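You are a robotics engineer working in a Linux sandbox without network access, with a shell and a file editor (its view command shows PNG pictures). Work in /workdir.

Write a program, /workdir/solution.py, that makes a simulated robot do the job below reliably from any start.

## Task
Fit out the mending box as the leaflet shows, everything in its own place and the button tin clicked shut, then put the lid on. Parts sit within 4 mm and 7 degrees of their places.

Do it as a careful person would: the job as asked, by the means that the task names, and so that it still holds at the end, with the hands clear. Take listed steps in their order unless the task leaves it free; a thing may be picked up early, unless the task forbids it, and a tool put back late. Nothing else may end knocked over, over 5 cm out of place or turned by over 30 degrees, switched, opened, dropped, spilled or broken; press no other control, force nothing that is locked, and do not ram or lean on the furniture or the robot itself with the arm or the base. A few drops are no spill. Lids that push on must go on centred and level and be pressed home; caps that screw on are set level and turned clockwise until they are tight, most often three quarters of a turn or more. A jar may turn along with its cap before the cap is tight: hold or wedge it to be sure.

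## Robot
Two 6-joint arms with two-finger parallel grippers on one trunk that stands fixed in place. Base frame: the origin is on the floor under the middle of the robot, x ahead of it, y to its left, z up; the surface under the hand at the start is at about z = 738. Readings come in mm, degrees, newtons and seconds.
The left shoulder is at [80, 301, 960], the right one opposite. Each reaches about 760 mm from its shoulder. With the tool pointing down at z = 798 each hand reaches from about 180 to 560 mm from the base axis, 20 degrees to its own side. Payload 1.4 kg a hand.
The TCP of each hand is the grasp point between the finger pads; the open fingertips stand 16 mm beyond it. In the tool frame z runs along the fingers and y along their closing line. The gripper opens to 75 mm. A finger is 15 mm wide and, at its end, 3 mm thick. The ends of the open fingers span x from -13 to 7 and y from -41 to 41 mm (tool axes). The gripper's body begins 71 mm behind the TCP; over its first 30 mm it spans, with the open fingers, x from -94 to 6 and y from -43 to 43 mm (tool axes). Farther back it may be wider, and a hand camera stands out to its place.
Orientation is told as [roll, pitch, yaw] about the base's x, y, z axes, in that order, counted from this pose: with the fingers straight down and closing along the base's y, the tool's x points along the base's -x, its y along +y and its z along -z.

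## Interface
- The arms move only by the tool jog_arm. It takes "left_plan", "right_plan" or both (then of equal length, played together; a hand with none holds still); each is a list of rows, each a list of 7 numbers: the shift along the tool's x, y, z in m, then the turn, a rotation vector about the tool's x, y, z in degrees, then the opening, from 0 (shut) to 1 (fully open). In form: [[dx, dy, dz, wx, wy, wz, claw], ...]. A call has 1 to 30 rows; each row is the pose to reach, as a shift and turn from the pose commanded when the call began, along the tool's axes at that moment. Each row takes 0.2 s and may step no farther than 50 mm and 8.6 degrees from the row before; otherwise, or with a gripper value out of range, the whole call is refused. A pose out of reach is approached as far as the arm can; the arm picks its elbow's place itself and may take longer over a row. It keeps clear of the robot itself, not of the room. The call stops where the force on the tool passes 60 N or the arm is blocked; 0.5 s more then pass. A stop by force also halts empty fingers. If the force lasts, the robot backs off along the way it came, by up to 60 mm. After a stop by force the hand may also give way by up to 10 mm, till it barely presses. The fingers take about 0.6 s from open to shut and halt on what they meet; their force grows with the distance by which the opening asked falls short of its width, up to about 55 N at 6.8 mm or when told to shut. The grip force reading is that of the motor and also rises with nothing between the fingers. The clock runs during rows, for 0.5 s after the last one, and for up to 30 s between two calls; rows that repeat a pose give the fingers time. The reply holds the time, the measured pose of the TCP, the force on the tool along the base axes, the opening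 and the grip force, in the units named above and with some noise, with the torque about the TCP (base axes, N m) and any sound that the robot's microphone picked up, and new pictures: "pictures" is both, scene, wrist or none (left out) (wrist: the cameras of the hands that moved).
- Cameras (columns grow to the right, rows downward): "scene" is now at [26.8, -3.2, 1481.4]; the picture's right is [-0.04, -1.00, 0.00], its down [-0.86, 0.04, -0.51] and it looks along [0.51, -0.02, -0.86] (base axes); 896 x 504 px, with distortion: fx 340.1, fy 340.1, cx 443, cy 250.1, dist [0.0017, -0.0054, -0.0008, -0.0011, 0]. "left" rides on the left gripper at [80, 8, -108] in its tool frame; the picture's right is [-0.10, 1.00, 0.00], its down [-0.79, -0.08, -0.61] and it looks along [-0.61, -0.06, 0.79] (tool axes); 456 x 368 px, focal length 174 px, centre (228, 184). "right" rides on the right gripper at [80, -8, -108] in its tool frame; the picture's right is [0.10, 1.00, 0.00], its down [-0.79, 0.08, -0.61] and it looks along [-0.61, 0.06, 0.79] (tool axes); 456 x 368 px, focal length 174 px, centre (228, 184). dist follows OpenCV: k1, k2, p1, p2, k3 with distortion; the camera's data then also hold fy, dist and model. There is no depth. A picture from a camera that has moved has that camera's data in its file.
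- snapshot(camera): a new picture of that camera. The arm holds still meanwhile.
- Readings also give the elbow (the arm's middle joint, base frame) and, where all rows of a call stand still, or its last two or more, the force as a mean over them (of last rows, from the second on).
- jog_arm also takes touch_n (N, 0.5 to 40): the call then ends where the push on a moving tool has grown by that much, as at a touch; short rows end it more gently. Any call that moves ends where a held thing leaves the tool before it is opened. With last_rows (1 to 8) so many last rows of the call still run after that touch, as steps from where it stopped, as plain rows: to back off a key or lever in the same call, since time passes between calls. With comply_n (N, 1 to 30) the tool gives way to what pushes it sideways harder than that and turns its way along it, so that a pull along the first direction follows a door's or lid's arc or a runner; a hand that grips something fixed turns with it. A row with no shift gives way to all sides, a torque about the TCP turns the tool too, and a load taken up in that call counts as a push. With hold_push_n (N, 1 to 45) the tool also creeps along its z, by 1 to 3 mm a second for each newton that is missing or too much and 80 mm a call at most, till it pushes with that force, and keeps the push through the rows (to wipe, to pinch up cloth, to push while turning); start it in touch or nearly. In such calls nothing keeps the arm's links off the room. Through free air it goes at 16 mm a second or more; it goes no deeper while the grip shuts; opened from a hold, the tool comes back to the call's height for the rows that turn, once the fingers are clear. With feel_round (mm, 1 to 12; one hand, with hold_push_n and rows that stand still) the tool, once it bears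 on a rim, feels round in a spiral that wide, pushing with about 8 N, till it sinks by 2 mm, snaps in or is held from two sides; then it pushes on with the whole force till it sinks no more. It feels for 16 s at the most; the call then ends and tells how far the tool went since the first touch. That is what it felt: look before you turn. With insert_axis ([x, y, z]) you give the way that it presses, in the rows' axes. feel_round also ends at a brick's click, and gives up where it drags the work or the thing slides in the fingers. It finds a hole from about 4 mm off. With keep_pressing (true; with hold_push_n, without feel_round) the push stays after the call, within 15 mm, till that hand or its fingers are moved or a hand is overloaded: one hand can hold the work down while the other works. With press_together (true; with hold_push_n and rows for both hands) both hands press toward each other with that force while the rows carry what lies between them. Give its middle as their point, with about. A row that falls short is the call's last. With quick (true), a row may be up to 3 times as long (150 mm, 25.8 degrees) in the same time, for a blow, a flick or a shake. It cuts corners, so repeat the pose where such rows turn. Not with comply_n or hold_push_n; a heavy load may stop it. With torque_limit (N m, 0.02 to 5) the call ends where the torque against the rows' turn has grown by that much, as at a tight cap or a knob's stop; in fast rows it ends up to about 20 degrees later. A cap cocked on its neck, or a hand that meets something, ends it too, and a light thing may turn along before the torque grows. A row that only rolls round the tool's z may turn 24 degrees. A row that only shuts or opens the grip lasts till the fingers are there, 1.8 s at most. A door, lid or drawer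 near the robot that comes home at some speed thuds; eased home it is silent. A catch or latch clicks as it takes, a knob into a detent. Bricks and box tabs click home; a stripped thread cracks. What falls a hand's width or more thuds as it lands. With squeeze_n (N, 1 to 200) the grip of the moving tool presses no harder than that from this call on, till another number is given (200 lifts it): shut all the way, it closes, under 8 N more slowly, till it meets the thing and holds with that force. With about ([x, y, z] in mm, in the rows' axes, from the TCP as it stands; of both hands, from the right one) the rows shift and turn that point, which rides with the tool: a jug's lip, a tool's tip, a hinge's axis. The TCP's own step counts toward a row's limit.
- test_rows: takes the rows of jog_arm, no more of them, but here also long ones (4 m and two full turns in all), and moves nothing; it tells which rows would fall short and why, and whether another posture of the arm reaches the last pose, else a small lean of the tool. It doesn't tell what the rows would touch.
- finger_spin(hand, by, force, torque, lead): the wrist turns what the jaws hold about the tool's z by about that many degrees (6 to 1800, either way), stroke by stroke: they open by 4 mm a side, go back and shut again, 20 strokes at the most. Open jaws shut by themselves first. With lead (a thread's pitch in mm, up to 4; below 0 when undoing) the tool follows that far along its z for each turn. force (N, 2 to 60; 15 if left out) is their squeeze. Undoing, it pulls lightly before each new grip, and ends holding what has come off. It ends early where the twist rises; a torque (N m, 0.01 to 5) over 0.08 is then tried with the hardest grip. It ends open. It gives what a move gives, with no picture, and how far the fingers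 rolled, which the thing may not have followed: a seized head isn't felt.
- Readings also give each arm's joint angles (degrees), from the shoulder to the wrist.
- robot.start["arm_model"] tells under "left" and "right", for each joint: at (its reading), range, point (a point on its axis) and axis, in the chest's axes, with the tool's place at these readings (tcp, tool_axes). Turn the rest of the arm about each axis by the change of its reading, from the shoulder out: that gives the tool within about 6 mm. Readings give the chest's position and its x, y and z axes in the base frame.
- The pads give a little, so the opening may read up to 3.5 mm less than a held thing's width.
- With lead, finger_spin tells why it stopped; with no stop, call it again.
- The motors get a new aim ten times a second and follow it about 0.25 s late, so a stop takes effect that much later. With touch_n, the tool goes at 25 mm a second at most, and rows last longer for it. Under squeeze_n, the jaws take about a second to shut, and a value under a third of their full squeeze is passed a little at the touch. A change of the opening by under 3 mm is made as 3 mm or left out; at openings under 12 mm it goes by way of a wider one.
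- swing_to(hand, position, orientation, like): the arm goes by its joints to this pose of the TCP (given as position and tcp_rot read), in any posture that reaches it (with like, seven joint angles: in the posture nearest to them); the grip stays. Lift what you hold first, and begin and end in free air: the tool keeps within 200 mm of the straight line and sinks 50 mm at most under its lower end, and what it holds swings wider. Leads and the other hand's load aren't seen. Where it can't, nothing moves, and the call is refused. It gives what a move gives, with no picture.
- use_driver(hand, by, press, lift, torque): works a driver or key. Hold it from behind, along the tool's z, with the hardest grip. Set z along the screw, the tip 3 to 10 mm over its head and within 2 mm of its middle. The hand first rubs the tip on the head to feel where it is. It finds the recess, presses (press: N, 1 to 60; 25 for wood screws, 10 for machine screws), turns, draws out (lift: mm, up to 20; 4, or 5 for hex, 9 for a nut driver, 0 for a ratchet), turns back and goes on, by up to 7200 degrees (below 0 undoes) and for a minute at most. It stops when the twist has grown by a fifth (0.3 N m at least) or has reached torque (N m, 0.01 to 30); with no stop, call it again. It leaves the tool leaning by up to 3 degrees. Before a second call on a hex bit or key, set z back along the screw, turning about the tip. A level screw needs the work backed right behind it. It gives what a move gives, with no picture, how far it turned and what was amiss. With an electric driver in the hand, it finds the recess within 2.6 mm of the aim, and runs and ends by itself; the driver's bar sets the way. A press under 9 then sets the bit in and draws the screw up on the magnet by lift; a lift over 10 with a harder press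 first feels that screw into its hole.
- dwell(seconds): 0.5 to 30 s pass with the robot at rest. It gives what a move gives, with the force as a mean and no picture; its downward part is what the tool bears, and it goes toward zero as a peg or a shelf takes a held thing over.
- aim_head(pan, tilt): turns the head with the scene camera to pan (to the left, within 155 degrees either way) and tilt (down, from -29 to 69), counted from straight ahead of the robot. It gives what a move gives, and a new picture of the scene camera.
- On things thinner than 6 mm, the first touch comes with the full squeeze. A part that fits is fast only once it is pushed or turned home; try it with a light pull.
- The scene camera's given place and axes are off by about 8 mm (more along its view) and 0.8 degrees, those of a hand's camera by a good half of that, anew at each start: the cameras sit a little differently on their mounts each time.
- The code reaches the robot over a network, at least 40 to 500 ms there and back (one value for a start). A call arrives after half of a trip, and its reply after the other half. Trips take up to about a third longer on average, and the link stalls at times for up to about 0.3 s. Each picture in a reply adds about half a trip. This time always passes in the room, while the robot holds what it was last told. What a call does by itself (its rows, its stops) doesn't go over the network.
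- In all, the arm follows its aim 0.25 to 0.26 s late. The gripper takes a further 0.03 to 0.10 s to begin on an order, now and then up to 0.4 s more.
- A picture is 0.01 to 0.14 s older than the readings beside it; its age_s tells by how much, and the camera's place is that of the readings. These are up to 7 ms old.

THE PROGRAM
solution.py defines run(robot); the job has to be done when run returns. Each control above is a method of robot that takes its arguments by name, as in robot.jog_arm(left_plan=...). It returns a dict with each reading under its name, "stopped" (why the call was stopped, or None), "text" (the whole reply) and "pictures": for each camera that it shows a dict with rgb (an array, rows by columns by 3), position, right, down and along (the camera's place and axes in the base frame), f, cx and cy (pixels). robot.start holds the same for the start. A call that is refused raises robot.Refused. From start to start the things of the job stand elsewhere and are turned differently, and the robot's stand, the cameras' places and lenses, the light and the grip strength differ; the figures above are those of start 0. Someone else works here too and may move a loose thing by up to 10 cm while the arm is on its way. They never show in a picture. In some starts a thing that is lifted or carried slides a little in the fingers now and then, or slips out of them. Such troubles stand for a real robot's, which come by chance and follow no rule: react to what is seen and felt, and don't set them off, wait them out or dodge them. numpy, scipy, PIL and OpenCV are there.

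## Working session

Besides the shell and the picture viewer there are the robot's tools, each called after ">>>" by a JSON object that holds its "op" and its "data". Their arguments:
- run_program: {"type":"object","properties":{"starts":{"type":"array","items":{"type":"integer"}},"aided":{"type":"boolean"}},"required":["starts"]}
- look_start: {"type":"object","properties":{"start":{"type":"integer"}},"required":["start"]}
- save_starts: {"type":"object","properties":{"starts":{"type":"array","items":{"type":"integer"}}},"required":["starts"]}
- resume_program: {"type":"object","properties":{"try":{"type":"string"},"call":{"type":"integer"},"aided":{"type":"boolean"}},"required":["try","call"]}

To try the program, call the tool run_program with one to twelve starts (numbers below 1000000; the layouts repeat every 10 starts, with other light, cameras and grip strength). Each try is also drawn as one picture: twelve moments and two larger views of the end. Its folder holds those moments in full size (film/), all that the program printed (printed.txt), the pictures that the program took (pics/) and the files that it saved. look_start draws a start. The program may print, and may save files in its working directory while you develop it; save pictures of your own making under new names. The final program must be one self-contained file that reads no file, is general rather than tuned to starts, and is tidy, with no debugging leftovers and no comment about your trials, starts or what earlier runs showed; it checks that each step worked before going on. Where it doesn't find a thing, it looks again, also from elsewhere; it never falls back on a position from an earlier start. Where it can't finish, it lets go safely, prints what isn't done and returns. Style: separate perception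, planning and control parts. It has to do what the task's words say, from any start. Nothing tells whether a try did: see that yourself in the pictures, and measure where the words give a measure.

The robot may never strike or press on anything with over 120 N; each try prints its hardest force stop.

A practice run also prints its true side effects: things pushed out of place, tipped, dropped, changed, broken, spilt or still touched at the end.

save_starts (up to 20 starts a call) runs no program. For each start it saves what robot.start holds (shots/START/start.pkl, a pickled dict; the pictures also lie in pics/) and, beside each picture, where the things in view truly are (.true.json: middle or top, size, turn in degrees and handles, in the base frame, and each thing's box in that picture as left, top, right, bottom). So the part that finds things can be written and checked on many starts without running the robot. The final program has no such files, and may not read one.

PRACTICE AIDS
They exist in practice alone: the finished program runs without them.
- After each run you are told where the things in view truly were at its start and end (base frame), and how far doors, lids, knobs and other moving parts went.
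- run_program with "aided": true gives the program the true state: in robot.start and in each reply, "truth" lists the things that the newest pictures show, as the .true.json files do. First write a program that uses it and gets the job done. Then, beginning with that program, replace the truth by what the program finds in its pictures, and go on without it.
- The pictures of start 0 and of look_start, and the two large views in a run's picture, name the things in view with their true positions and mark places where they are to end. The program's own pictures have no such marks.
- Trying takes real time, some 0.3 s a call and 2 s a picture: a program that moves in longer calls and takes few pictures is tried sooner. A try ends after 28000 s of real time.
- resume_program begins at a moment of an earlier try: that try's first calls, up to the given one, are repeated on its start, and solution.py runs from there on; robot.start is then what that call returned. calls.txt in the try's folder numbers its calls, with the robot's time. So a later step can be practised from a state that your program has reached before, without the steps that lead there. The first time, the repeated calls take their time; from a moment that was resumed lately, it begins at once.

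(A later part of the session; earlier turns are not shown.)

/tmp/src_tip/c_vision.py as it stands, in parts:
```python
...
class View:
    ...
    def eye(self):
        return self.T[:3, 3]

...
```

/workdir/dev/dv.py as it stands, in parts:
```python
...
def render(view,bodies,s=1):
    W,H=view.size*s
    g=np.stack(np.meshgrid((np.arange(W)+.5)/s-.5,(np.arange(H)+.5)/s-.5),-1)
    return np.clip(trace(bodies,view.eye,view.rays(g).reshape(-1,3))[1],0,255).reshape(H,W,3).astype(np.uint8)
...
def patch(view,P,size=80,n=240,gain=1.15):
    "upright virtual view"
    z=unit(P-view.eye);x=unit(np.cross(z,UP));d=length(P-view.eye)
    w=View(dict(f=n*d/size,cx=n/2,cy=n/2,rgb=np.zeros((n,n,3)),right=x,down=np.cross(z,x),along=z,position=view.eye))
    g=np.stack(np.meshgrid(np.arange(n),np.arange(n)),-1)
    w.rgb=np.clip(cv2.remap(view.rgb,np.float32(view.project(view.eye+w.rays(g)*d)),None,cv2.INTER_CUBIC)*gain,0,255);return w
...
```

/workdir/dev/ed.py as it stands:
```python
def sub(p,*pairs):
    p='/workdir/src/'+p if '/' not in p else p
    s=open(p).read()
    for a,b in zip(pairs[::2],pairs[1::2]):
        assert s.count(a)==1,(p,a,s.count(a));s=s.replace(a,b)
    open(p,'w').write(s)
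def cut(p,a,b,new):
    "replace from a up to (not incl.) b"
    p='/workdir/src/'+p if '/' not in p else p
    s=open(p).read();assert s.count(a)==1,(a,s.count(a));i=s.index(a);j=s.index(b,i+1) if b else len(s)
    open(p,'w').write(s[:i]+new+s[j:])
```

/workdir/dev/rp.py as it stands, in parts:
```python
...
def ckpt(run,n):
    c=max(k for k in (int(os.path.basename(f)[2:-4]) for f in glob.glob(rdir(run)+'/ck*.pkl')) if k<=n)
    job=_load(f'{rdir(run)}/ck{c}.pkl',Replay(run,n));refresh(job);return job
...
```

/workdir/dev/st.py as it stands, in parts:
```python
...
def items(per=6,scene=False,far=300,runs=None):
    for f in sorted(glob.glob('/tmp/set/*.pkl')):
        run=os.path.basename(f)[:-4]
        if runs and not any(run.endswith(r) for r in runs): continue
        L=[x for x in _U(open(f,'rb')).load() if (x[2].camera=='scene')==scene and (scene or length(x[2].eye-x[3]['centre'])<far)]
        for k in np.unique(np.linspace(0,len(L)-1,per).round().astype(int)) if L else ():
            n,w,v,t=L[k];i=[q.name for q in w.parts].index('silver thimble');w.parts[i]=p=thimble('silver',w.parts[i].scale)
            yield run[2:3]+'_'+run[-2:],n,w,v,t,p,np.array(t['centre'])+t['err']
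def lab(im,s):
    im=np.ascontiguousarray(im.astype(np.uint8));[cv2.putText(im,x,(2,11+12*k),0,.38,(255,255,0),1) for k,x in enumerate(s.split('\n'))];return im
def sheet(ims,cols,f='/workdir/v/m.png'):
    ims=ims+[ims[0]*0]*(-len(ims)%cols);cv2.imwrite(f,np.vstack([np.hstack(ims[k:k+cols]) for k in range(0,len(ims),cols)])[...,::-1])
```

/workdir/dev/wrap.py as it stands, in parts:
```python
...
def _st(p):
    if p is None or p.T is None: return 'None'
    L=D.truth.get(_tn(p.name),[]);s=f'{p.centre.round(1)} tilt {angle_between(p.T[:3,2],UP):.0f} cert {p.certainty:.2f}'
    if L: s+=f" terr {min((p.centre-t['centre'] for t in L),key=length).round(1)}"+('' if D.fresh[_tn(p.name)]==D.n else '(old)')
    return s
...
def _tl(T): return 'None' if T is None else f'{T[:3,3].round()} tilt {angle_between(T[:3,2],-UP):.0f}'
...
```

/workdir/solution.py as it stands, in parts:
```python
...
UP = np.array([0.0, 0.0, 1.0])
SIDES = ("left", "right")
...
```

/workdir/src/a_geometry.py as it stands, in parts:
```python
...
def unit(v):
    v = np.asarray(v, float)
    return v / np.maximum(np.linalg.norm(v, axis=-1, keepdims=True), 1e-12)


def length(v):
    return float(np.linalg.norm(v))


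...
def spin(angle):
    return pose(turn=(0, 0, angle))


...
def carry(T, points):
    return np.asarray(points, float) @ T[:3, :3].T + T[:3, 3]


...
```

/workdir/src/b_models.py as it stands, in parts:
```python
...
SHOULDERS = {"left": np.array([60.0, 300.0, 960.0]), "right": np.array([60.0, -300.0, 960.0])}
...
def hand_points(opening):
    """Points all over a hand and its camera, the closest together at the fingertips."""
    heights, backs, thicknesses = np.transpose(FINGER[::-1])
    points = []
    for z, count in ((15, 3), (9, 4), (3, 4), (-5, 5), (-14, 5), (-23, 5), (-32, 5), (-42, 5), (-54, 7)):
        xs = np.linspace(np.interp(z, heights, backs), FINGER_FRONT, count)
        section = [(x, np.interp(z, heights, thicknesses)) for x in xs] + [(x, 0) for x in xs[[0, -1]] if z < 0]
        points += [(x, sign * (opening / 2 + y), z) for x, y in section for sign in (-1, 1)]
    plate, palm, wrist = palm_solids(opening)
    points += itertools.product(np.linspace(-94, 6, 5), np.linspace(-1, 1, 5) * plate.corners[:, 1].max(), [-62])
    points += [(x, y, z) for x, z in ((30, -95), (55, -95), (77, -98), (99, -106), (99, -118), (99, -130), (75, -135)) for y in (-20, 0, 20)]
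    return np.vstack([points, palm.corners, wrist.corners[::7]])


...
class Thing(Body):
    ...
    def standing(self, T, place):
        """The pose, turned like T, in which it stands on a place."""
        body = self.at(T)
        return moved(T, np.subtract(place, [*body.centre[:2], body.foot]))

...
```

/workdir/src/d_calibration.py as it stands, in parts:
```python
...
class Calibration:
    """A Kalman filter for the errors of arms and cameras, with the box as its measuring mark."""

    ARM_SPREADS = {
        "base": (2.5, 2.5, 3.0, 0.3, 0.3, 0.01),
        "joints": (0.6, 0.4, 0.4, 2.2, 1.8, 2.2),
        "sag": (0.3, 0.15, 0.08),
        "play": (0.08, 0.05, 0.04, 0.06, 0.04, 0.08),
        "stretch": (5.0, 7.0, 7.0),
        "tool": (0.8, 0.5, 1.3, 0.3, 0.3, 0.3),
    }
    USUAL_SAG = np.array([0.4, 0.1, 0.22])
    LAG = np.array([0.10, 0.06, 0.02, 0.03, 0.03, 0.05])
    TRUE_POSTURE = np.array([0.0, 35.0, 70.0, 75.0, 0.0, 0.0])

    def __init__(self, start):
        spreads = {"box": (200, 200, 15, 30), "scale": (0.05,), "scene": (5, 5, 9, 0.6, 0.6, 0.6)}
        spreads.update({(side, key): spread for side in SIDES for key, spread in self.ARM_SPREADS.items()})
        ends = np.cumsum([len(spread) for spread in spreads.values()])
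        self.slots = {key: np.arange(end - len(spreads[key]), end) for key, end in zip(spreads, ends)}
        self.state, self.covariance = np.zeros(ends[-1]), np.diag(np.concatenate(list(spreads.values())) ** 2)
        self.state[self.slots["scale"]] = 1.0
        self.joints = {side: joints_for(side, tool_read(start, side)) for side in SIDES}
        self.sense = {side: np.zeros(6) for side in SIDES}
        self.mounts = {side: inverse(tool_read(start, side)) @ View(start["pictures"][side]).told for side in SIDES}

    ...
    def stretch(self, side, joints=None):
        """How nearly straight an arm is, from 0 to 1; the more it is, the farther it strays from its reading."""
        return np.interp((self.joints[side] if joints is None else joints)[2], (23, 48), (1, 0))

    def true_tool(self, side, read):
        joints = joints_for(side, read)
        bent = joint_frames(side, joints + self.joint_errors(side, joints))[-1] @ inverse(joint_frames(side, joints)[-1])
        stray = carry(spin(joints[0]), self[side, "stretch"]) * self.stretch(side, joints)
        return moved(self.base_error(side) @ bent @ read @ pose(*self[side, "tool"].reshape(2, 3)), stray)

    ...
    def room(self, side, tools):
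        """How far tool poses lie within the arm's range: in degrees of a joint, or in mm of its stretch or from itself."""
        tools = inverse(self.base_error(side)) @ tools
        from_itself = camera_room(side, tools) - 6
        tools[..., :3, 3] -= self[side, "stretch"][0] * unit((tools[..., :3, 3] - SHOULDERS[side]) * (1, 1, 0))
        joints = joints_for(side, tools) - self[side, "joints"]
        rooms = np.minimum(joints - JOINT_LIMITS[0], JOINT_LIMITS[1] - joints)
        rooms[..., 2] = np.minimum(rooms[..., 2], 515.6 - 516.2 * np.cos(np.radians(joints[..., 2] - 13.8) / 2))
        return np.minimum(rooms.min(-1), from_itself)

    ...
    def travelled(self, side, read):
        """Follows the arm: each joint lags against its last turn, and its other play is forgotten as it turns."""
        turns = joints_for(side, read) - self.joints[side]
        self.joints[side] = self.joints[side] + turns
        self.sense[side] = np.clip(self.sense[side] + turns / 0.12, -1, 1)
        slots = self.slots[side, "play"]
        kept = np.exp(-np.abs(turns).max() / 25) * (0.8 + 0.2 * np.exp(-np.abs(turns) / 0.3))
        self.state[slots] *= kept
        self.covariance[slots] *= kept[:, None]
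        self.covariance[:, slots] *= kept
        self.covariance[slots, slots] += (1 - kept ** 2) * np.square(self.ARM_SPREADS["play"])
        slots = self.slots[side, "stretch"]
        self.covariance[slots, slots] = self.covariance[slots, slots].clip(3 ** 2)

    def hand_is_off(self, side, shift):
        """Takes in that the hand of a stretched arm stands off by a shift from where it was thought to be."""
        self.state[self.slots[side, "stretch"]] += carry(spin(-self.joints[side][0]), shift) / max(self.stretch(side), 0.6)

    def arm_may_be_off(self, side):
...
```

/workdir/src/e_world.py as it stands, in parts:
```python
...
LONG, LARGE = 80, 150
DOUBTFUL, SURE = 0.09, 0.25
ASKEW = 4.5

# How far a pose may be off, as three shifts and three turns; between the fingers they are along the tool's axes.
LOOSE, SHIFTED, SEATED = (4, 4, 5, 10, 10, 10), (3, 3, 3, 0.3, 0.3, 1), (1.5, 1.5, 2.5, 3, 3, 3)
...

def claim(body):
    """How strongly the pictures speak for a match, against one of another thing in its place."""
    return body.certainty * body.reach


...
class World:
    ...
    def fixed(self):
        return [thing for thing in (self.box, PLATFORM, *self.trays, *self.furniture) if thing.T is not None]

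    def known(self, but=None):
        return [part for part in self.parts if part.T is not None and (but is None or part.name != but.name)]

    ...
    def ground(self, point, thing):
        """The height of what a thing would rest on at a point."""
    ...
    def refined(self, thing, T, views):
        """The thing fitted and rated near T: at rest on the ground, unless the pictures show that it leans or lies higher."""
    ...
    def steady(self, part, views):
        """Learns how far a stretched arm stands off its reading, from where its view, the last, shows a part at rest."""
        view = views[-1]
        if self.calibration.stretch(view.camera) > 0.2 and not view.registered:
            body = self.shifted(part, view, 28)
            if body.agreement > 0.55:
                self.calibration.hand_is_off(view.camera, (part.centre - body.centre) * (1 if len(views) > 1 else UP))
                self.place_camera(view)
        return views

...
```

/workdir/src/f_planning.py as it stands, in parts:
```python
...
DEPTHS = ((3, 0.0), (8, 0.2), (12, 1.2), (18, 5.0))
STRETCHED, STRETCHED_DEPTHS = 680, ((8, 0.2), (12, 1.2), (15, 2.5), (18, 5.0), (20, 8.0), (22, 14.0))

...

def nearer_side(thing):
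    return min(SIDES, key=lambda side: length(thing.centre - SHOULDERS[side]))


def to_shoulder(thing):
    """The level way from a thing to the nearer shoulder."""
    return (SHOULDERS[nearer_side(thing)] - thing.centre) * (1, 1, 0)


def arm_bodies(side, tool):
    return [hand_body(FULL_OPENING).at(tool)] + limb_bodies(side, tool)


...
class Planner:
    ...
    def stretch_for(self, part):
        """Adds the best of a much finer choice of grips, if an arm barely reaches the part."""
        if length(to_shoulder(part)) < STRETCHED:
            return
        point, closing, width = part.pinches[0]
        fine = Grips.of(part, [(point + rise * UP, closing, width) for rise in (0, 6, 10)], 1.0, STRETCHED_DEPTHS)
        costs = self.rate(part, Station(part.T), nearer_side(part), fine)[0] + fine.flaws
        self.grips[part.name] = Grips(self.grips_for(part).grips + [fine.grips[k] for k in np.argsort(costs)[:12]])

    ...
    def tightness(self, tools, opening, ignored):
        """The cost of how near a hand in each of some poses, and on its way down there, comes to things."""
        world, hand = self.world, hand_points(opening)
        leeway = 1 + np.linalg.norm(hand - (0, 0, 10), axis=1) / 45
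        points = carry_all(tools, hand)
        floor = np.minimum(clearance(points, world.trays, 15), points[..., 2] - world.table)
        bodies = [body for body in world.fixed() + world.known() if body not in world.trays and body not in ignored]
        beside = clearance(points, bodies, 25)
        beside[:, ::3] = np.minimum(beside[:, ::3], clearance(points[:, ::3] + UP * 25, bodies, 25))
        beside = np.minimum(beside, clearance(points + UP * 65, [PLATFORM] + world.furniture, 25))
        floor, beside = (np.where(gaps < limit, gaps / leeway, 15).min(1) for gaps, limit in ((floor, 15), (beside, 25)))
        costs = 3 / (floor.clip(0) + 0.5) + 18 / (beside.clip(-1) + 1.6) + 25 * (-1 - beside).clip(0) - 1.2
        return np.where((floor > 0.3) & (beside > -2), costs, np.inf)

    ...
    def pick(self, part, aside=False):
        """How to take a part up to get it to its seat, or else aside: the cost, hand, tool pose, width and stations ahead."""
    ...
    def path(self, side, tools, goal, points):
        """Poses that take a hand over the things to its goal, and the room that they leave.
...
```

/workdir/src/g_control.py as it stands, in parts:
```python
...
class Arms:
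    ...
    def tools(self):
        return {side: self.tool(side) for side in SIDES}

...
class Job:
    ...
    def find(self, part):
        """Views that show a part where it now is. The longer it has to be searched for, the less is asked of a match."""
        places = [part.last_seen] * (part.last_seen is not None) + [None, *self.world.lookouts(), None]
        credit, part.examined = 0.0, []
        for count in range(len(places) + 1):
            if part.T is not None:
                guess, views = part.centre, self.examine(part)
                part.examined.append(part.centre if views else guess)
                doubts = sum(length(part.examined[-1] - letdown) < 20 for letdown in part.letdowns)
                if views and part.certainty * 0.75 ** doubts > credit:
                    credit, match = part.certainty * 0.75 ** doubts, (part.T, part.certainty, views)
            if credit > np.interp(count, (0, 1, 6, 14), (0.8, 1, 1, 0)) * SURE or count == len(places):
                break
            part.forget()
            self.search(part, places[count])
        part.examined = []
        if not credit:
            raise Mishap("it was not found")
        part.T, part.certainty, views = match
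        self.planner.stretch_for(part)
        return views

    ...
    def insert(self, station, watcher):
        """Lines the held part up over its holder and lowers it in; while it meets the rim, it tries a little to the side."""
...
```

```bash
cd /workdir && cat dev/wrap.py dev/rp.py dev/st.py dev/dv.py dev/ed.py dev/mis.sh
```

```text
# ---------------- DEV WRAPPER ----------------
import os,sys,time,pickle,traceback,io
np.set_printoptions(suppress=True,linewidth=220,precision=1)
cv2.setNumThreads(1)
_G=globals()
class _P(pickle.Pickler):
    def persistent_id(s,o):
        if isinstance(o,type) and _G.get(o.__name__) is o and o.__module__==Body.__module__: return o.__name__
        if o is PLATFORM: return 'PLATFORM'
class _U(pickle.Unpickler):
    def persistent_load(s,n): return _G[n]
class D: bad=0;n=0;log=None;depth=0;truth={};job=None;t0=time.time();pics=True;rt=0;fresh={}
def LOG(*a): print(f'{D.n:4d} {D.rt:5.0f}s '+' '*D.depth,*a,file=D.log,flush=True)
def _tn(n): return {'box lid':'mending box lid','box':'mending box'}.get(n,n.replace(' reel',' thread reel').rstrip(' 12'))
def _st(p):
    if p is None or p.T is None: return 'None'
    L=D.truth.get(_tn(p.name),[]);s=f'{p.centre.round(1)} tilt {angle_between(p.T[:3,2],UP):.0f} cert {p.certainty:.2f}'
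    if L: s+=f" terr {min((p.centre-t['centre'] for t in L),key=length).round(1)}"+('' if D.fresh[_tn(p.name)]==D.n else '(old)')
    return s
def _pack(o):
    o=dict(o);o['pictures']={c:{**p,'rgb':cv2.imencode('.png',np.asarray(p['rgb']),[cv2.IMWRITE_PNG_COMPRESSION,1])[1]} for c,p in (o.get('pictures') or {}).items()};return o
def _unpack(o):
    o=dict(o);o['pictures']={c:{**p,'rgb':cv2.imdecode(p['rgb'],1)} for c,p in o['pictures'].items()};return o
def _seen(name,kw,o):
    D.n+=1;D.rt=o['t'];T={}
    for t in o.get('truth') or []: T.setdefault(t['name'],[]).append(t);D.fresh[t['name']]=D.n
    D.truth.update(T)
    sides=[c for c in SIDES if c+'_plan' in kw];c=sides[-1] if sides else 'left'
    extra=[l for l in o['text'].split('\n') if not l.startswith(('t:','left_','right_','chest','head','left joints allow','right joints allow','pictures','truth')) and 'pics/' not in l]
    LOG('.',name[:3],''.join(x[0] for x in sides),len(kw.get(c+'_plan',[])),{k:(np.round(v,2).tolist() if isinstance(v,list) else v) for k,v in kw.items() if '_plan' not in k} or '',o[c+'_position'],'F',o[c+'_contact_force'],'w',o[c+'_grip_width'],' | '.join(extra).replace('the force on the tool changed by as much as was asked; the commanded pose now lies on the row\'s line, as far along as the tool got','touch')[:400])
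class Rec:
    def __init__(s,r): s.r,s.start,s.Refused,s.f=r,r.start,r.Refused,open('rec.pkl','wb');pickle.dump((D.n,'start',{},_pack(r.start)),s.f)
    def __getattr__(s,name):
        def call(**kw):
            if os.path.exists('/workdir/STOP') or time.time()-D.t0>MAXT: raise KeyboardInterrupt
            o=getattr(s.r,name)(**kw);_seen(name,kw,o);pickle.dump((D.n,name,kw,_pack(o)),s.f);s.f.flush();return o
        return call
def _ov(tag,body,views,world):
    if not D.pics or body is None or body.T is None or not views: return
    ims=[]
    for v in views[-3:]:
        c=v.project(body.centre).clip(0,v.size);r=float(np.clip(1.5*body.reach*v.f/length(body.centre-v.eye),30,190));s=150/r
        M=np.array([[s,0,150-c[0]*s],[0,s,150-c[1]*s]]);im=cv2.warpAffine(np.clip(v.rgb*1.15,0,255).astype(np.uint8),M,(300,300),flags=cv2.INTER_CUBIC)
        w=body.outward(body.edges(v.eye)[0]);w=w[v.sees(w,[body]+world.fixed()+world.known(body)+v.hands,.3)]
        for p in v.project(w): cv2.circle(im,tuple(np.int32((M@[*p,1])*16).tolist()),10,(0,255,255),-1,cv2.LINE_AA,4)
        ims.append(im)
    im=np.hstack(ims)[...,::-1].copy();cv2.putText(im,f'{D.n} {tag} {body.name}',(3,14),0,.5,(0,255,255),1)
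    os.makedirs('ov',exist_ok=True);cv2.imwrite(f"ov/{D.n:04d}_{tag}_{body.name.replace(' ','_')}.jpg",im)
def _hook(cls,name,after=None,before=None):
    f=getattr(cls,name)
    def g(s,*a,**k):
        if before: before(s,*a,**k)
        t=time.process_time();D.depth+=1
        try: r=f(s,*a,**k)
        except Exception as e:
            if not hasattr(e,'told'):
                e.told=1;LOG('MISHAP',name,e);D.bad+=1
                if not isinstance(e,Mishap): traceback.print_exc(file=D.log)
            raise
        finally: D.depth-=1
        m=after and after(s,r,*a,**k)
        if m: LOG(name,m,f'[{time.process_time()-t:.1f}s]')
        return r
    setattr(cls,name,g)
def _tl(T): return 'None' if T is None else f'{T[:3,3].round()} tilt {angle_between(T[:3,2],-UP):.0f}'
def _ck(s,part):
    r=s.arms.robot;s.arms.robot=None
    if D.pics:
        with open(f'ck{D.n}.pkl','wb') as f: _P(f).dump((D.n,s,D.truth,D.fresh))
    s.arms.robot=r;LOG('ATTEMPT',part.name,part.failures,f'real {time.time()-D.t0:.0f} cpu {time.process_time():.0f}')
    if os.path.exists('/workdir/STOP') or os.path.exists('STOP') or (STOP_AT or '#') in part.name or D.bad>=MAXBAD: raise KeyboardInterrupt
exec(open('/workdir/dev/hooks.py').read())
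_run=run
def _load(path,robot):
    D.n,job,D.truth,D.fresh=_U(open(path,'rb')).load();job.arms.robot=robot;return job
def run(robot):
    D.log=open('log.txt','w');init=Job.__init__
    def keep(s,r):
        if RESUME: s.__dict__.update(_load(RESUME,r).__dict__);s.arms.reply=r.start;Job.get_bearings=lambda s:None;refresh(s)
        else: init(s,r)
        D.job=s
    Job.__init__=keep
    Job.finish=(lambda f:lambda s:(f(s) if sum(not p.seated for p in s.world.parts)<8 else None))(Job.finish)
    try: _run(Rec(robot))
    except KeyboardInterrupt: print('stopped')
    except Exception: traceback.print_exc(file=D.log);print(traceback.format_exc()[-500:])
    LOG('END',[p.name for p in D.job.world.parts if not p.seated],f'real {time.time()-D.t0:.0f} cpu {time.process_time():.0f}')
def refresh(job):
    "take new models into a checkpoint"
    for p,q in zip(job.world.parts,sum(leaflet_steps(job.world.box.scale),[])):
        p.__dict__.update({k:v for k,v in q.__dict__.items() if k not in('T','certainty','seated','failures','last_seen','letdowns','origins') or not hasattr(p,k)})
    job.planner.grips={}
    c=job.world.calibration
    for s in SIDES:
        if (s,'stretch') not in c.slots:
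            n=len(c.state);c.slots[s,'stretch']=np.arange(n,n+3);c.state=np.r_[c.state,0,0,0];C=np.eye(n+3)*36;C[:n,:n]=c.covariance;c.covariance=C
"exec this: replay helpers.  job=replay('006_start5',ck=None,until=N)"
exec(open('/workdir/dev/dv.py').read())
STOP_AT=RESUME=None;MAXBAD=99
exec(compile(open('/workdir/dev/wrap.py').read(),'/workdir/dev/wrap.py','exec'))
D.pics=False;D.log=sys.stdout
def rdir(run): return sorted(glob.glob(f'/workdir/runs/{run}*'),key=len)[0]
@functools.lru_cache(2)
def records(run):
    R={};f=open(rdir(run)+'/rec.pkl','rb')
    try:
        while True: r=pickle.load(f);R[r[0]]=r[1:]
    except Exception: return R
def reply(run,n): return _unpack(records(run)[n][2])
class End(BaseException): pass
class Replay:
    Refused=ValueError
    def __init__(s,run,until): s.run,s.until,s.start=run,until,reply(run,0)
    def __getattr__(s,name):
        def call(**kw):
            if D.n>=s.until or D.n+1 not in records(s.run): raise End
            n0,k0,o=records(s.run)[D.n+1]
            if n0!=name or set(k0)!=set(kw): LOG('DIVERGED',n0,list(k0),name,list(kw));raise End
            o=_unpack(o);_seen(name,kw,o);return o
        return call
def ckpt(run,n):
    c=max(k for k in (int(os.path.basename(f)[2:-4]) for f in glob.glob(rdir(run)+'/ck*.pkl')) if k<=n)
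    job=_load(f'{rdir(run)}/ck{c}.pkl',Replay(run,n));refresh(job);return job
def replay(run,until,fresh=False):
    try:
        if fresh: D.n=0;job=Job(Replay(run,until));job.get_bearings()
        else: job=ckpt(run,until-1)
        job.fit_out()
    except End: pass
    return job
def forward(job,run,upto):
    "advance the calibration through recorded calls without replaying decisions; returns {n:[views]}"
    V={};w=job.world
    for n in range(D.n+1,upto+1):
        o=reply(run,n);D.n=n;job.arms.reply=o
        for t in o.get('truth') or []: D.truth[t['name']]=[u for u in o['truth'] if u['name']==t['name']];D.fresh[t['name']]=n
        for c in SIDES: w.calibration.travelled(c,tool_read(o,c))
        for c in o['pictures']:
            v=w.view(o,c);V.setdefault(n,[]).append(v)
            if c!='scene' and w.overlooks_box(v): w.register(v)
    return V
exec(open('/workdir/dev/rp.py').read())
D.log=open(os.devnull,'w')
def items(per=6,scene=False,far=300,runs=None):
    for f in sorted(glob.glob('/tmp/set/*.pkl')):
        run=os.path.basename(f)[:-4]
        if runs and not any(run.endswith(r) for r in runs): continue
        L=[x for x in _U(open(f,'rb')).load() if (x[2].camera=='scene')==scene and (scene or length(x[2].eye-x[3]['centre'])<far)]
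        for k in np.unique(np.linspace(0,len(L)-1,per).round().astype(int)) if L else ():
            n,w,v,t=L[k];i=[q.name for q in w.parts].index('silver thimble');w.parts[i]=p=thimble('silver',w.parts[i].scale)
            yield run[2:3]+'_'+run[-2:],n,w,v,t,p,np.array(t['centre'])+t['err']
def lab(im,s):
    im=np.ascontiguousarray(im.astype(np.uint8));[cv2.putText(im,x,(2,11+12*k),0,.38,(255,255,0),1) for k,x in enumerate(s.split('\n'))];return im
def sheet(ims,cols,f='/workdir/v/m.png'):
    ims=ims+[ims[0]*0]*(-len(ims)%cols);cv2.imwrite(f,np.vstack([np.hstack(ims[k:k+cols]) for k in range(0,len(ims),cols)])[...,::-1])
import sys,glob,pickle,time,json,os
os.environ['OMP_NUM_THREADS']=os.environ['OPENBLAS_NUM_THREADS']='1'
sys.path.insert(0,'/workdir/dev')
from mont import mont
for f in sorted(glob.glob('/workdir/src/[a-z]_*.py')): exec(compile(open(f).read(),f,'exec'),globals())
np.set_printoptions(suppress=True,linewidth=200,precision=2)
def render(view,bodies,s=1):
    W,H=view.size*s
    g=np.stack(np.meshgrid((np.arange(W)+.5)/s-.5,(np.arange(H)+.5)/s-.5),-1)
    return np.clip(trace(bodies,view.eye,view.rays(g).reshape(-1,3))[1],0,255).reshape(H,W,3).astype(np.uint8)
def overlay(view,bodies,s=3,box=None,others=(),gain=1.0,col=(0,255,255)):
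    x0,y0,x1,y1=box if box is not None else (0,0,*view.size)
    M=np.array([[s,0,-x0*s+(s-1)/2],[0,s,-y0*s+(s-1)/2]],float)
    im=cv2.warpAffine(np.clip(view.rgb*gain,0,255).astype(np.uint8),M,(int((x1-x0)*s),int((y1-y0)*s)),flags=cv2.INTER_CUBIC)
    for b in bodies:
        P,Tn=b.edges(view.eye);w=b.outward(P);d=np.linalg.norm(w-view.eye,axis=1)
        k=(trace(list(bodies)+list(others),view.eye,unit(w-view.eye))[0]>d-.3)&view.shows(view.project(w))
        for p,q in zip(view.project(b.outward(P[k]-.6*Tn[k])),view.project(b.outward(P[k]+.6*Tn[k]))):
            cv2.line(im,tuple(np.int32((M@[*p,1])*16).tolist()),tuple(np.int32((M@[*q,1])*16).tolist()),col,1,cv2.LINE_AA,4)
    return im
def around(view,P,r):
    c=view.project(np.asarray(P,float));return (c[0]-r,c[1]-r,c[0]+r,c[1]+r)
def tcp(o,side):
    T=np.eye(4);T[:3,:3]=Rotation.from_euler('xyz',o[side+'_tcp_rot'],degrees=True).as_matrix()@np.diag([-1.,1,-1]);T[:3,3]=o[side+'_position'];return T
_L={}
def getlog(s):
    if s not in _L: _L.clear();_L[s]=pickle.load(open(f'/workdir/runs/004_start{s}/log.pkl' if s<10 else '/workdir/runs/003_start3/log.pkl','rb'))
    return _L[s]
def getview(s,i):
    global CAL
    if 'CAL' not in globals(): CAL=pickle.load(open('/workdir/dev/cal1.pkl','rb'))
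    o=getlog(s)[i];(c,p),=o['pictures'].items();v=View(p,c);T,B,sc=CAL[s]['T'][i];T=inverse(B)@T;T[:3,3]*=CAL[s]['scale']/sc;v.T=CAL[s]['box']@T;v.scale=CAL[s]['scale'];v.table=CAL[s]['box'][2,3]
    v.hand=[Body('hand',finger_solids(o[c+'_grip_width'])+palm_solids(75),v.T@inverse(CAL[s]['mounts'][c]))] if c!='scene' else [];return v
def patch(view,P,size=80,n=240,gain=1.15):
    "upright virtual view"
    z=unit(P-view.eye);x=unit(np.cross(z,UP));d=length(P-view.eye)
    w=View(dict(f=n*d/size,cx=n/2,cy=n/2,rgb=np.zeros((n,n,3)),right=x,down=np.cross(z,x),along=z,position=view.eye))
    g=np.stack(np.meshgrid(np.arange(n),np.arange(n)),-1)
    w.rgb=np.clip(cv2.remap(view.rgb,np.float32(view.project(view.eye+w.rays(g)*d)),None,cv2.INTER_CUBIC)*gain,0,255);return w
def truth(s,upto=45):
    T={}
    for o in getlog(s)[:upto]:
        for t in o.get('truth',[]): T[t['name']]=t
    return T

def oldworld(s):
    "World on the exploration logs, cameras from cal1"
    v=getview(s,5);w=World(getlog(s)[0]);w.calibration.state[4]=v.scale;w.move_box(CAL[s]['box'])
    def V(i):
        v=getview(s,i);v.reply=getlog(s)[i];v.hands=v.hand+[b for c in SIDES if c!=v.camera for b in limb_bodies(c,tcp(v.reply,c))+[hand_body(75).at(tcp(v.reply,c))]];return v
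    return w,V
def tname(n): return {'box lid':'mending box lid','box':'mending box'}.get(n,n.replace(' reel',' thread reel').rstrip(' 12'))
def terr(p,L):
    E=[(length((p.centre-t['centre'])),t) for t in L if t['name']==tname(p.name)]
    return min(E,key=lambda e:e[0]) if E else (-1,None)
def short(n): return ''.join(x[:3].capitalize() for x in n.replace('needle ','').split())
def sub(p,*pairs):
    p='/workdir/src/'+p if '/' not in p else p
    s=open(p).read()
    for a,b in zip(pairs[::2],pairs[1::2]):
        assert s.count(a)==1,(p,a,s.count(a));s=s.replace(a,b)
    open(p,'w').write(s)
def cut(p,a,b,new):
    "replace from a up to (not incl.) b"
    p='/workdir/src/'+p if '/' not in p else p
    s=open(p).read();assert s.count(a)==1,(a,s.count(a));i=s.index(a);j=s.index(b,i+1) if b else len(s)
    open(p,'w').write(s[:i]+new+s[j:])
#!/bin/bash
for d in /workdir/runs/$1_*; do echo "== $(basename $d)"; awk '/ATTEMPT/{sub(/.*ATTEMPT /,"");sub(/ [0-9.]+ real.*/,"");p=$0} /MISHAP/{n=$1;sub(/.*MISHAP /,"");k=p": "$0; if(k==last){printf " %s",n} else {printf "%s%s @%s",(last?"\n":""),k,n}; last=k} /END/{e=$0;sub(/.*END /,"",e);c=gsub(/'"'"'/,"",e)/2;if(c>4)sub(/\[.*\]/,c" left",e);printf "%s%s\n",(last?"\n":""),e} /Error/{print}' $d/log.txt; done
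```

```bash
cd /workdir && cat > /tmp/e1.py <<'EOF'
import sys;sys.path.insert(0,'/workdir/dev')
from ed import *
sub('d_calibration.py','''        "stretch": (5.0, 7.0, 7.0),
''','',
'''        self.sense = {side: np.zeros(6) for side in SIDES}
''','''        self.sense, self.stray = {side: np.zeros(6) for side in SIDES}, {}
''',
'''        stray = carry(spin(joints[0]), self[side, "stretch"]) * self.stretch(side, joints)
''','''        stray = self.stray.get(side, 0 * UP) * self.stretch(side, joints)
''',
'''        tools[..., :3, 3] -= self[side, "stretch"][0] * unit((tools[..., :3, 3] - SHOULDERS[side]) * (1, 1, 0))
''','''        tools[..., :3, 3] -= self.stray.get(side, 0)
''',
'''        slots = self.slots[side, "stretch"]
        self.covariance[slots, slots] = self.covariance[slots, slots].clip(3 ** 2)
''','',
'''        self.state[self.slots[side, "stretch"]] += carry(spin(-self.joints[side][0]), shift) / max(self.stretch(side), 0.6)
''','''        self.stray[side] = self.stray.get(side, 0) + shift / max(self.stretch(side), 0.6)
''')
sub('e_world.py','''        """Learns how far a stretched arm stands off its reading, from where its view, the last, shows a part at rest."""
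        view = views[-1]
        if self.calibration.stretch(view.camera) > 0.2 and not view.registered:
''','''        """Learns how far a stretched arm stands off its reading, from where its view, the last, shows a far part at rest."""
        view = views[-1]
        if far_out(part) and self.calibration.stretch(view.camera) > 0.2 and not view.registered:
''',
'''ASKEW = 4.5
''','''ASKEW = 4.5
FAR = 680
''',
'''def claim(body):''','''def nearer_side(thing):
    return min(SIDES, key=lambda side: length(thing.centre - SHOULDERS[side]))


def far_out(part):
    """Whether a small part lies where an arm barely reaches it."""
    return part.reach < LONG and length((part.centre - SHOULDERS[nearer_side(part)])[:2]) > FAR


def claim(body):''')
cut('f_planning.py','def nearer_side(thing):','def arm_bodies','')
sub('f_planning.py','STRETCHED, STRETCHED_DEPTHS = 680, ((8, 0.2), (12, 1.2), (15, 2.5), (18, 5.0), (20, 8.0), (22, 14.0))','FAR_DEPTHS = ((8, 0.2), (12, 1.2), (15, 2.5), (18, 5.0), (20, 8.0), (22, 14.0), (25, 25.0))',
'if length(to_shoulder(part)) < STRETCHED:','if not far_out(part):','1.0, STRETCHED_DEPTHS','1.0, FAR_DEPTHS',
'''        costs = 3 / (floor.clip(0) + 0.5) + 18 / (beside.clip(-1) + 1.6) + 25 * (-1 - beside).clip(0) - 1.2
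        return np.where((floor > 0.3) & (beside > -2), costs, np.inf)''','''        costs = 3 / (floor.clip(0) + 0.5) + 40 * (0.3 - floor).clip(0) + 18 / (beside.clip(-1) + 1.6) + 25 * (-1 - beside).clip(0) - 1.2
        return np.where((floor > -0.7) & (beside > -2), costs, np.inf)''')
sub('b_models.py','(99, -106), (99, -118), (99, -130)','(96, -106), (96, -118), (96, -130)')
sub('g_control.py','''        credit, part.examined = 0.0, []
''','''        credit, part.examined, self.world.calibration.stray = 0.0, [], {}
''')
s=open('/workdir/dev/wrap.py').read();i=s.index("    for s in SIDES:\n        if (s,'stretch')")
open('/workdir/dev/wrap.py','w').write(s[:i]+"    c.stray=getattr(c,'stray',{})\n")
EOF
python /tmp/e1.py; grep -n "to_shoulder\|STRETCHED\|\"stretch\"" src/*.py dev/hooks.py; cat > /tmp/t1.py <<'EOF'
exec(open('/workdir/dev/rp.py').read())
job=ckpt('031_start21',354);w=job.world;p=[p for p in w.parts if p.name=='black reel'][0]
print(_st(p),p.failures)
job.planner.stretch_for(p)
r=job.planner.pick(p);print(r[0],r[1],_tl(r[2]),len(r[4]))
EOF
python /tmp/t1.py; cat dev/hooks.py
```

```text
[807.1 375.2 760.2] tilt 0 cert 0.43 terr [ 0.1 -2.8 -0.8] 1.0
 354     0s  pick black reel cost 27.8 left [788. 375. 794.] tilt 69 width 25.87676036214683 stations 36 [4.3s]
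27.75082631787278 left [788. 375. 794.] tilt 69 36
def _sh(p):
    L=D.truth.get(_tn(p.name));e=min(length(p.centre-t['centre']) for t in L) if L and p.T is not None else 0
    return ''.join(x[:3].capitalize() for x in p.name.replace('needle ','').split())+f':{p.certainty*100:.0f}'+f'!{e:.0f}'*(e>7)
_hook(World,'register',lambda s,r,v,*a,**k:f'{v.camera} agr {v.agreement:.2f} surprise {v.surprise:.1f} box {s.calibration["box"]} scale {s.box.scale:.3f}')
_hook(World,'review',lambda s,r,p,V:_ov('review',p,V,s) or f'{p.name} {r} {_st(p)}')
_hook(World,'search_for',lambda s,r,P,*a:' '.join(_sh(p) for p in P))
_hook(World,'notch_side',lambda s,r,p,V:f'{r:.2f}')
_hook(World,'survey',lambda s,r,V:str([(b.name,b.centre.round().tolist()) for b in s.fixed()+s.known()]))
_hook(World,'in_hand',lambda s,r,p,T,V:_ov('held',r or p,V,s) or (f'{p.name} agr {r.agreement:.2f} moved(tool) {(difference(r.T,p.T).reshape(2,3)@T[:3,:3]).ravel()} off seat {difference(p.likest(r.T,s.seat(p)),s.seat(p))} own-only {difference(s.fitted(p,p.T,V[-1:],HELD,T[:3,:3]).T,r.T) if len(V)>1 else 0} {_st(r).split("terr")[-1]}' if r else 'NONE'))
_hook(World,'check_seat',lambda s,r,p,V:_ov('seat',p,V,s) or f'{p.name} {r} '+('None' if p.T is None else f'off {difference(p.likest(p.T,s.seat(p)),s.seat(p))} {_st(p)}'))
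_hook(World,'seen_through',lambda s,r,b,V:f'{r:.2f} agr {b.agreement:.2f}')
_hook(Planner,'pick',lambda s,r,p,*a:f'{p.name} cost {r[0]:.1f} {r[1]} {_tl(r[2])} width {r[3]} stations {len(r[4])}')
_hook(Planner,'put',lambda s,r,p,*a:f'cost {r[0]:.1f} {_tl(r[2])} '+(f'onward {r[1].onward:.1f} tilt {angle_between(r[1].T[:3,2],UP):.0f}' if r[1] else ''))
_hook(Planner,'hindrance',lambda s,r,p:r and r.name)
_hook(Planner,'viewpoint',lambda s,r,side,*a:f'{side} cost {r[0]:.1f} {_tl(r[1])}')
_hook(Planner,'path',lambda s,r,side,*a:r[1]<=18 and f'{side} room {r[1]:.0f}')
_hook(Job,'sink',lambda s,r,T,*a:f'{r} {s.arms.load.part.centre-s.arms.load.part.at(T).centre}')
_hook(Arms,'droop',lambda s,r,*a:f'{r.ravel()}')
_hook(Arms,'lower',lambda s,r,*a:f'{r:.1f}')
for _n in('hover','take','bring','insert','dip','set_down','press_home','check','find','recover','advance','inspect'): _hook(Job,_n,before=lambda s,*a,_n=_n:LOG('>',_n))
_hook(Job,'attempt',before=_ck)
```

```bash
cd /workdir && ls /tmp/set; cat dev/mkset.py; cat > /tmp/t2.py <<'EOF'
exec(open('/workdir/dev/st.py').read())
ims=[]
for run,n,w,v,t,p,c in items(per=3):
    q=patch(v,c,50,130)
    ims.append(lab(q.rgb,f'{run} {n}'))
    if len(ims)<3: print(t)
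sheet(ims,10)
EOF
python /tmp/t2.py
```

```text
030_start10.pkl
030_start12.pkl
030_start14.pkl
030_start15.pkl
030_start16.pkl
030_start17.pkl
030_start18.pkl
030_start19.pkl
030_start21.pkl
030_start23.pkl
031_start14.pkl
031_start16.pkl
031_start17.pkl
031_start20.pkl
031_start21.pkl
031_start25.pkl
031_start28.pkl
031_start29.pkl
031_start32.pkl
031_start33.pkl
"collects views of the loose silver thimble: /tmp/set/RUN.pkl = [(n, world, view, truth)]"
exec(open('/workdir/dev/rp.py').read())
D.log=open(os.devnull,'w');os.makedirs('/tmp/set',exist_ok=True)
for run in sys.argv[1:]:
    cks=sorted(int(os.path.basename(f)[2:-4]) for f in glob.glob(rdir(run)+'/ck*.pkl'));out=[]
    for a,b in zip(cks,cks[1:]):
        job=ckpt(run,a);w=job.world
        p=[q for q in w.parts if q.name=='silver thimble'][0]
        if p.seated: break
        err=w.box.centre-D.truth['mending box'][0]['centre'];err[2]=w.table-D.truth['mending box'][0]['foot_top_z'][0]
        for n in range(a+1,b+1):
            for v in forward(job,run,n).get(n,[]):
                t=dict(D.truth['silver thimble'][0]);t['err']=err;c=np.array(t['centre'])+err
                if D.fresh['silver thimble']!=n or c[2]>w.table+34 or w.over_box(p.at(pose(c))): continue
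                if v.camera!='scene' and (length(c-v.eye)>330 or v.reply[v.camera+'_grip_width']<22): continue
                if not v.sees(c[None],w.fixed()+v.hands,12)[0]: continue
                v.reply={k:x for k,x in v.reply.items() if k!='pictures'};v.spotter=None
                out.append((n,w,v,t))
    with open(f'/tmp/set/{run}.pkl','wb') as f: _P(f).dump(out)
    print(run,len(out),flush=True)
{'name': 'silver thimble', 'centre': [390.0, 505.0, 746.0], 'size': [19.0, 18.0, 21.0], 'yaw': 19.0, 'tilt': 94, 'foot_top_z': [734.0, 758.0], 'err': array([-0.7,  0.5, -1.9])}
{'name': 'silver thimble', 'centre': [390.0, 505.0, 746.0], 'size': [19.0, 18.0, 21.0], 'yaw': 19.0, 'tilt': 94, 'foot_top_z': [734.0, 758.0], 'err': array([-0.5, -0.2, -1.9])}
```

View /workdir/v/m.png

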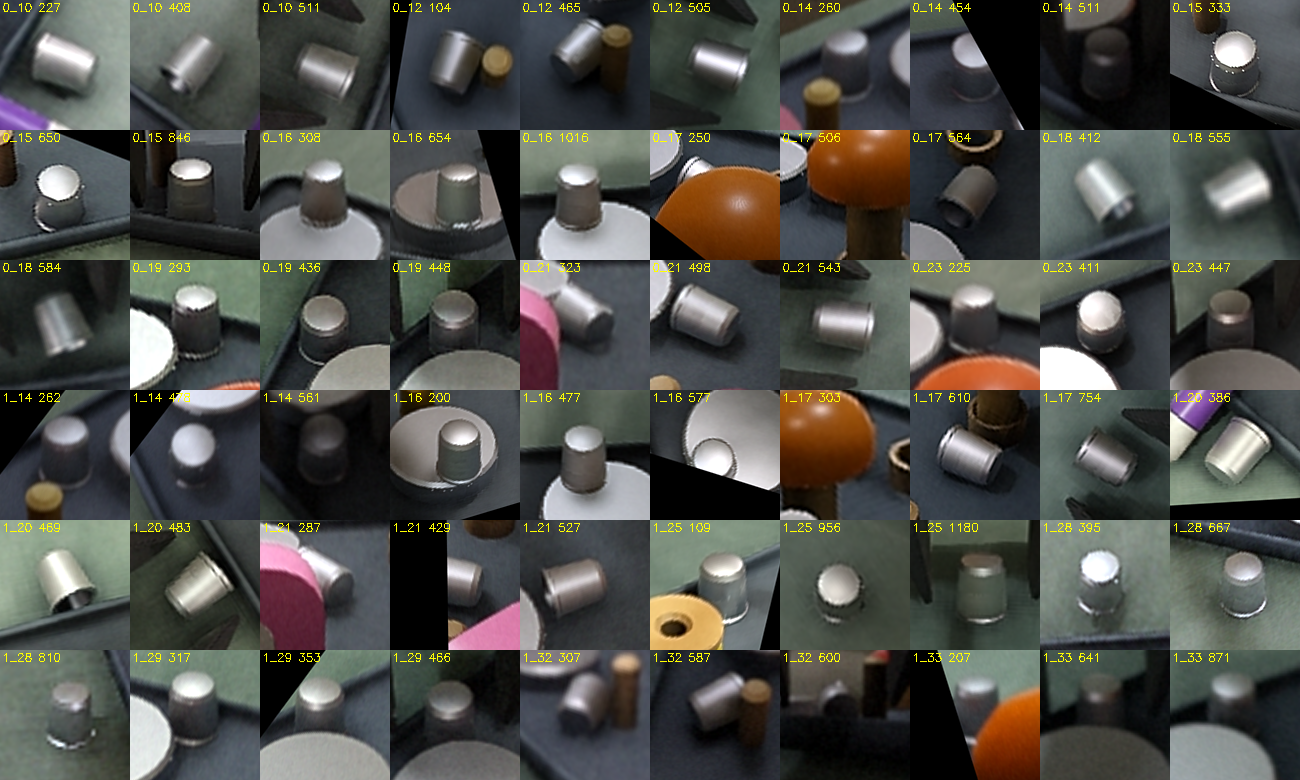

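```bash
cd /workdir && cat >> dev/st.py <<'EOF'
def true_pose(w,t,p,c):
    "both ends for lying"
    if t.get('tilt',0)<20: return [p.standing(np.eye(4),(*c[:2],w.ground(c,p)))]
    if t['tilt']>160: return [p.standing(p.rests[2],(*c[:2],w.ground(c,p)))]
    return [p.standing(spin(a)@p.rests[1],(*c[:2],w.ground(c,p))) for a in range(0,360,20)]
EOF
cat > /tmp/t2.py <<'EOF'
exec(open('/workdir/dev/st.py').read())
ims=[]
for run,n,w,v,t,p,c in items(per=2,far=230):
    if t.get('tilt',0)>20: continue
    b=w.refined(p,true_pose(w,t,p,c)[0],[v])
    q=patch(v,c,42,200)
    ims.append(lab(q.rgb,f'{run} {n} d{length(v.eye-c):.0f}\nagr {b.agreement:.2f} cert {b.certainty:.2f}\n{(b.centre-c).round(1)}'))
    ims.append(render(q,[b]+w.fixed()+w.known(p)))
sheet(ims[:40],8)
EOF
python /tmp/t2.py
```

```text
(no output)
```

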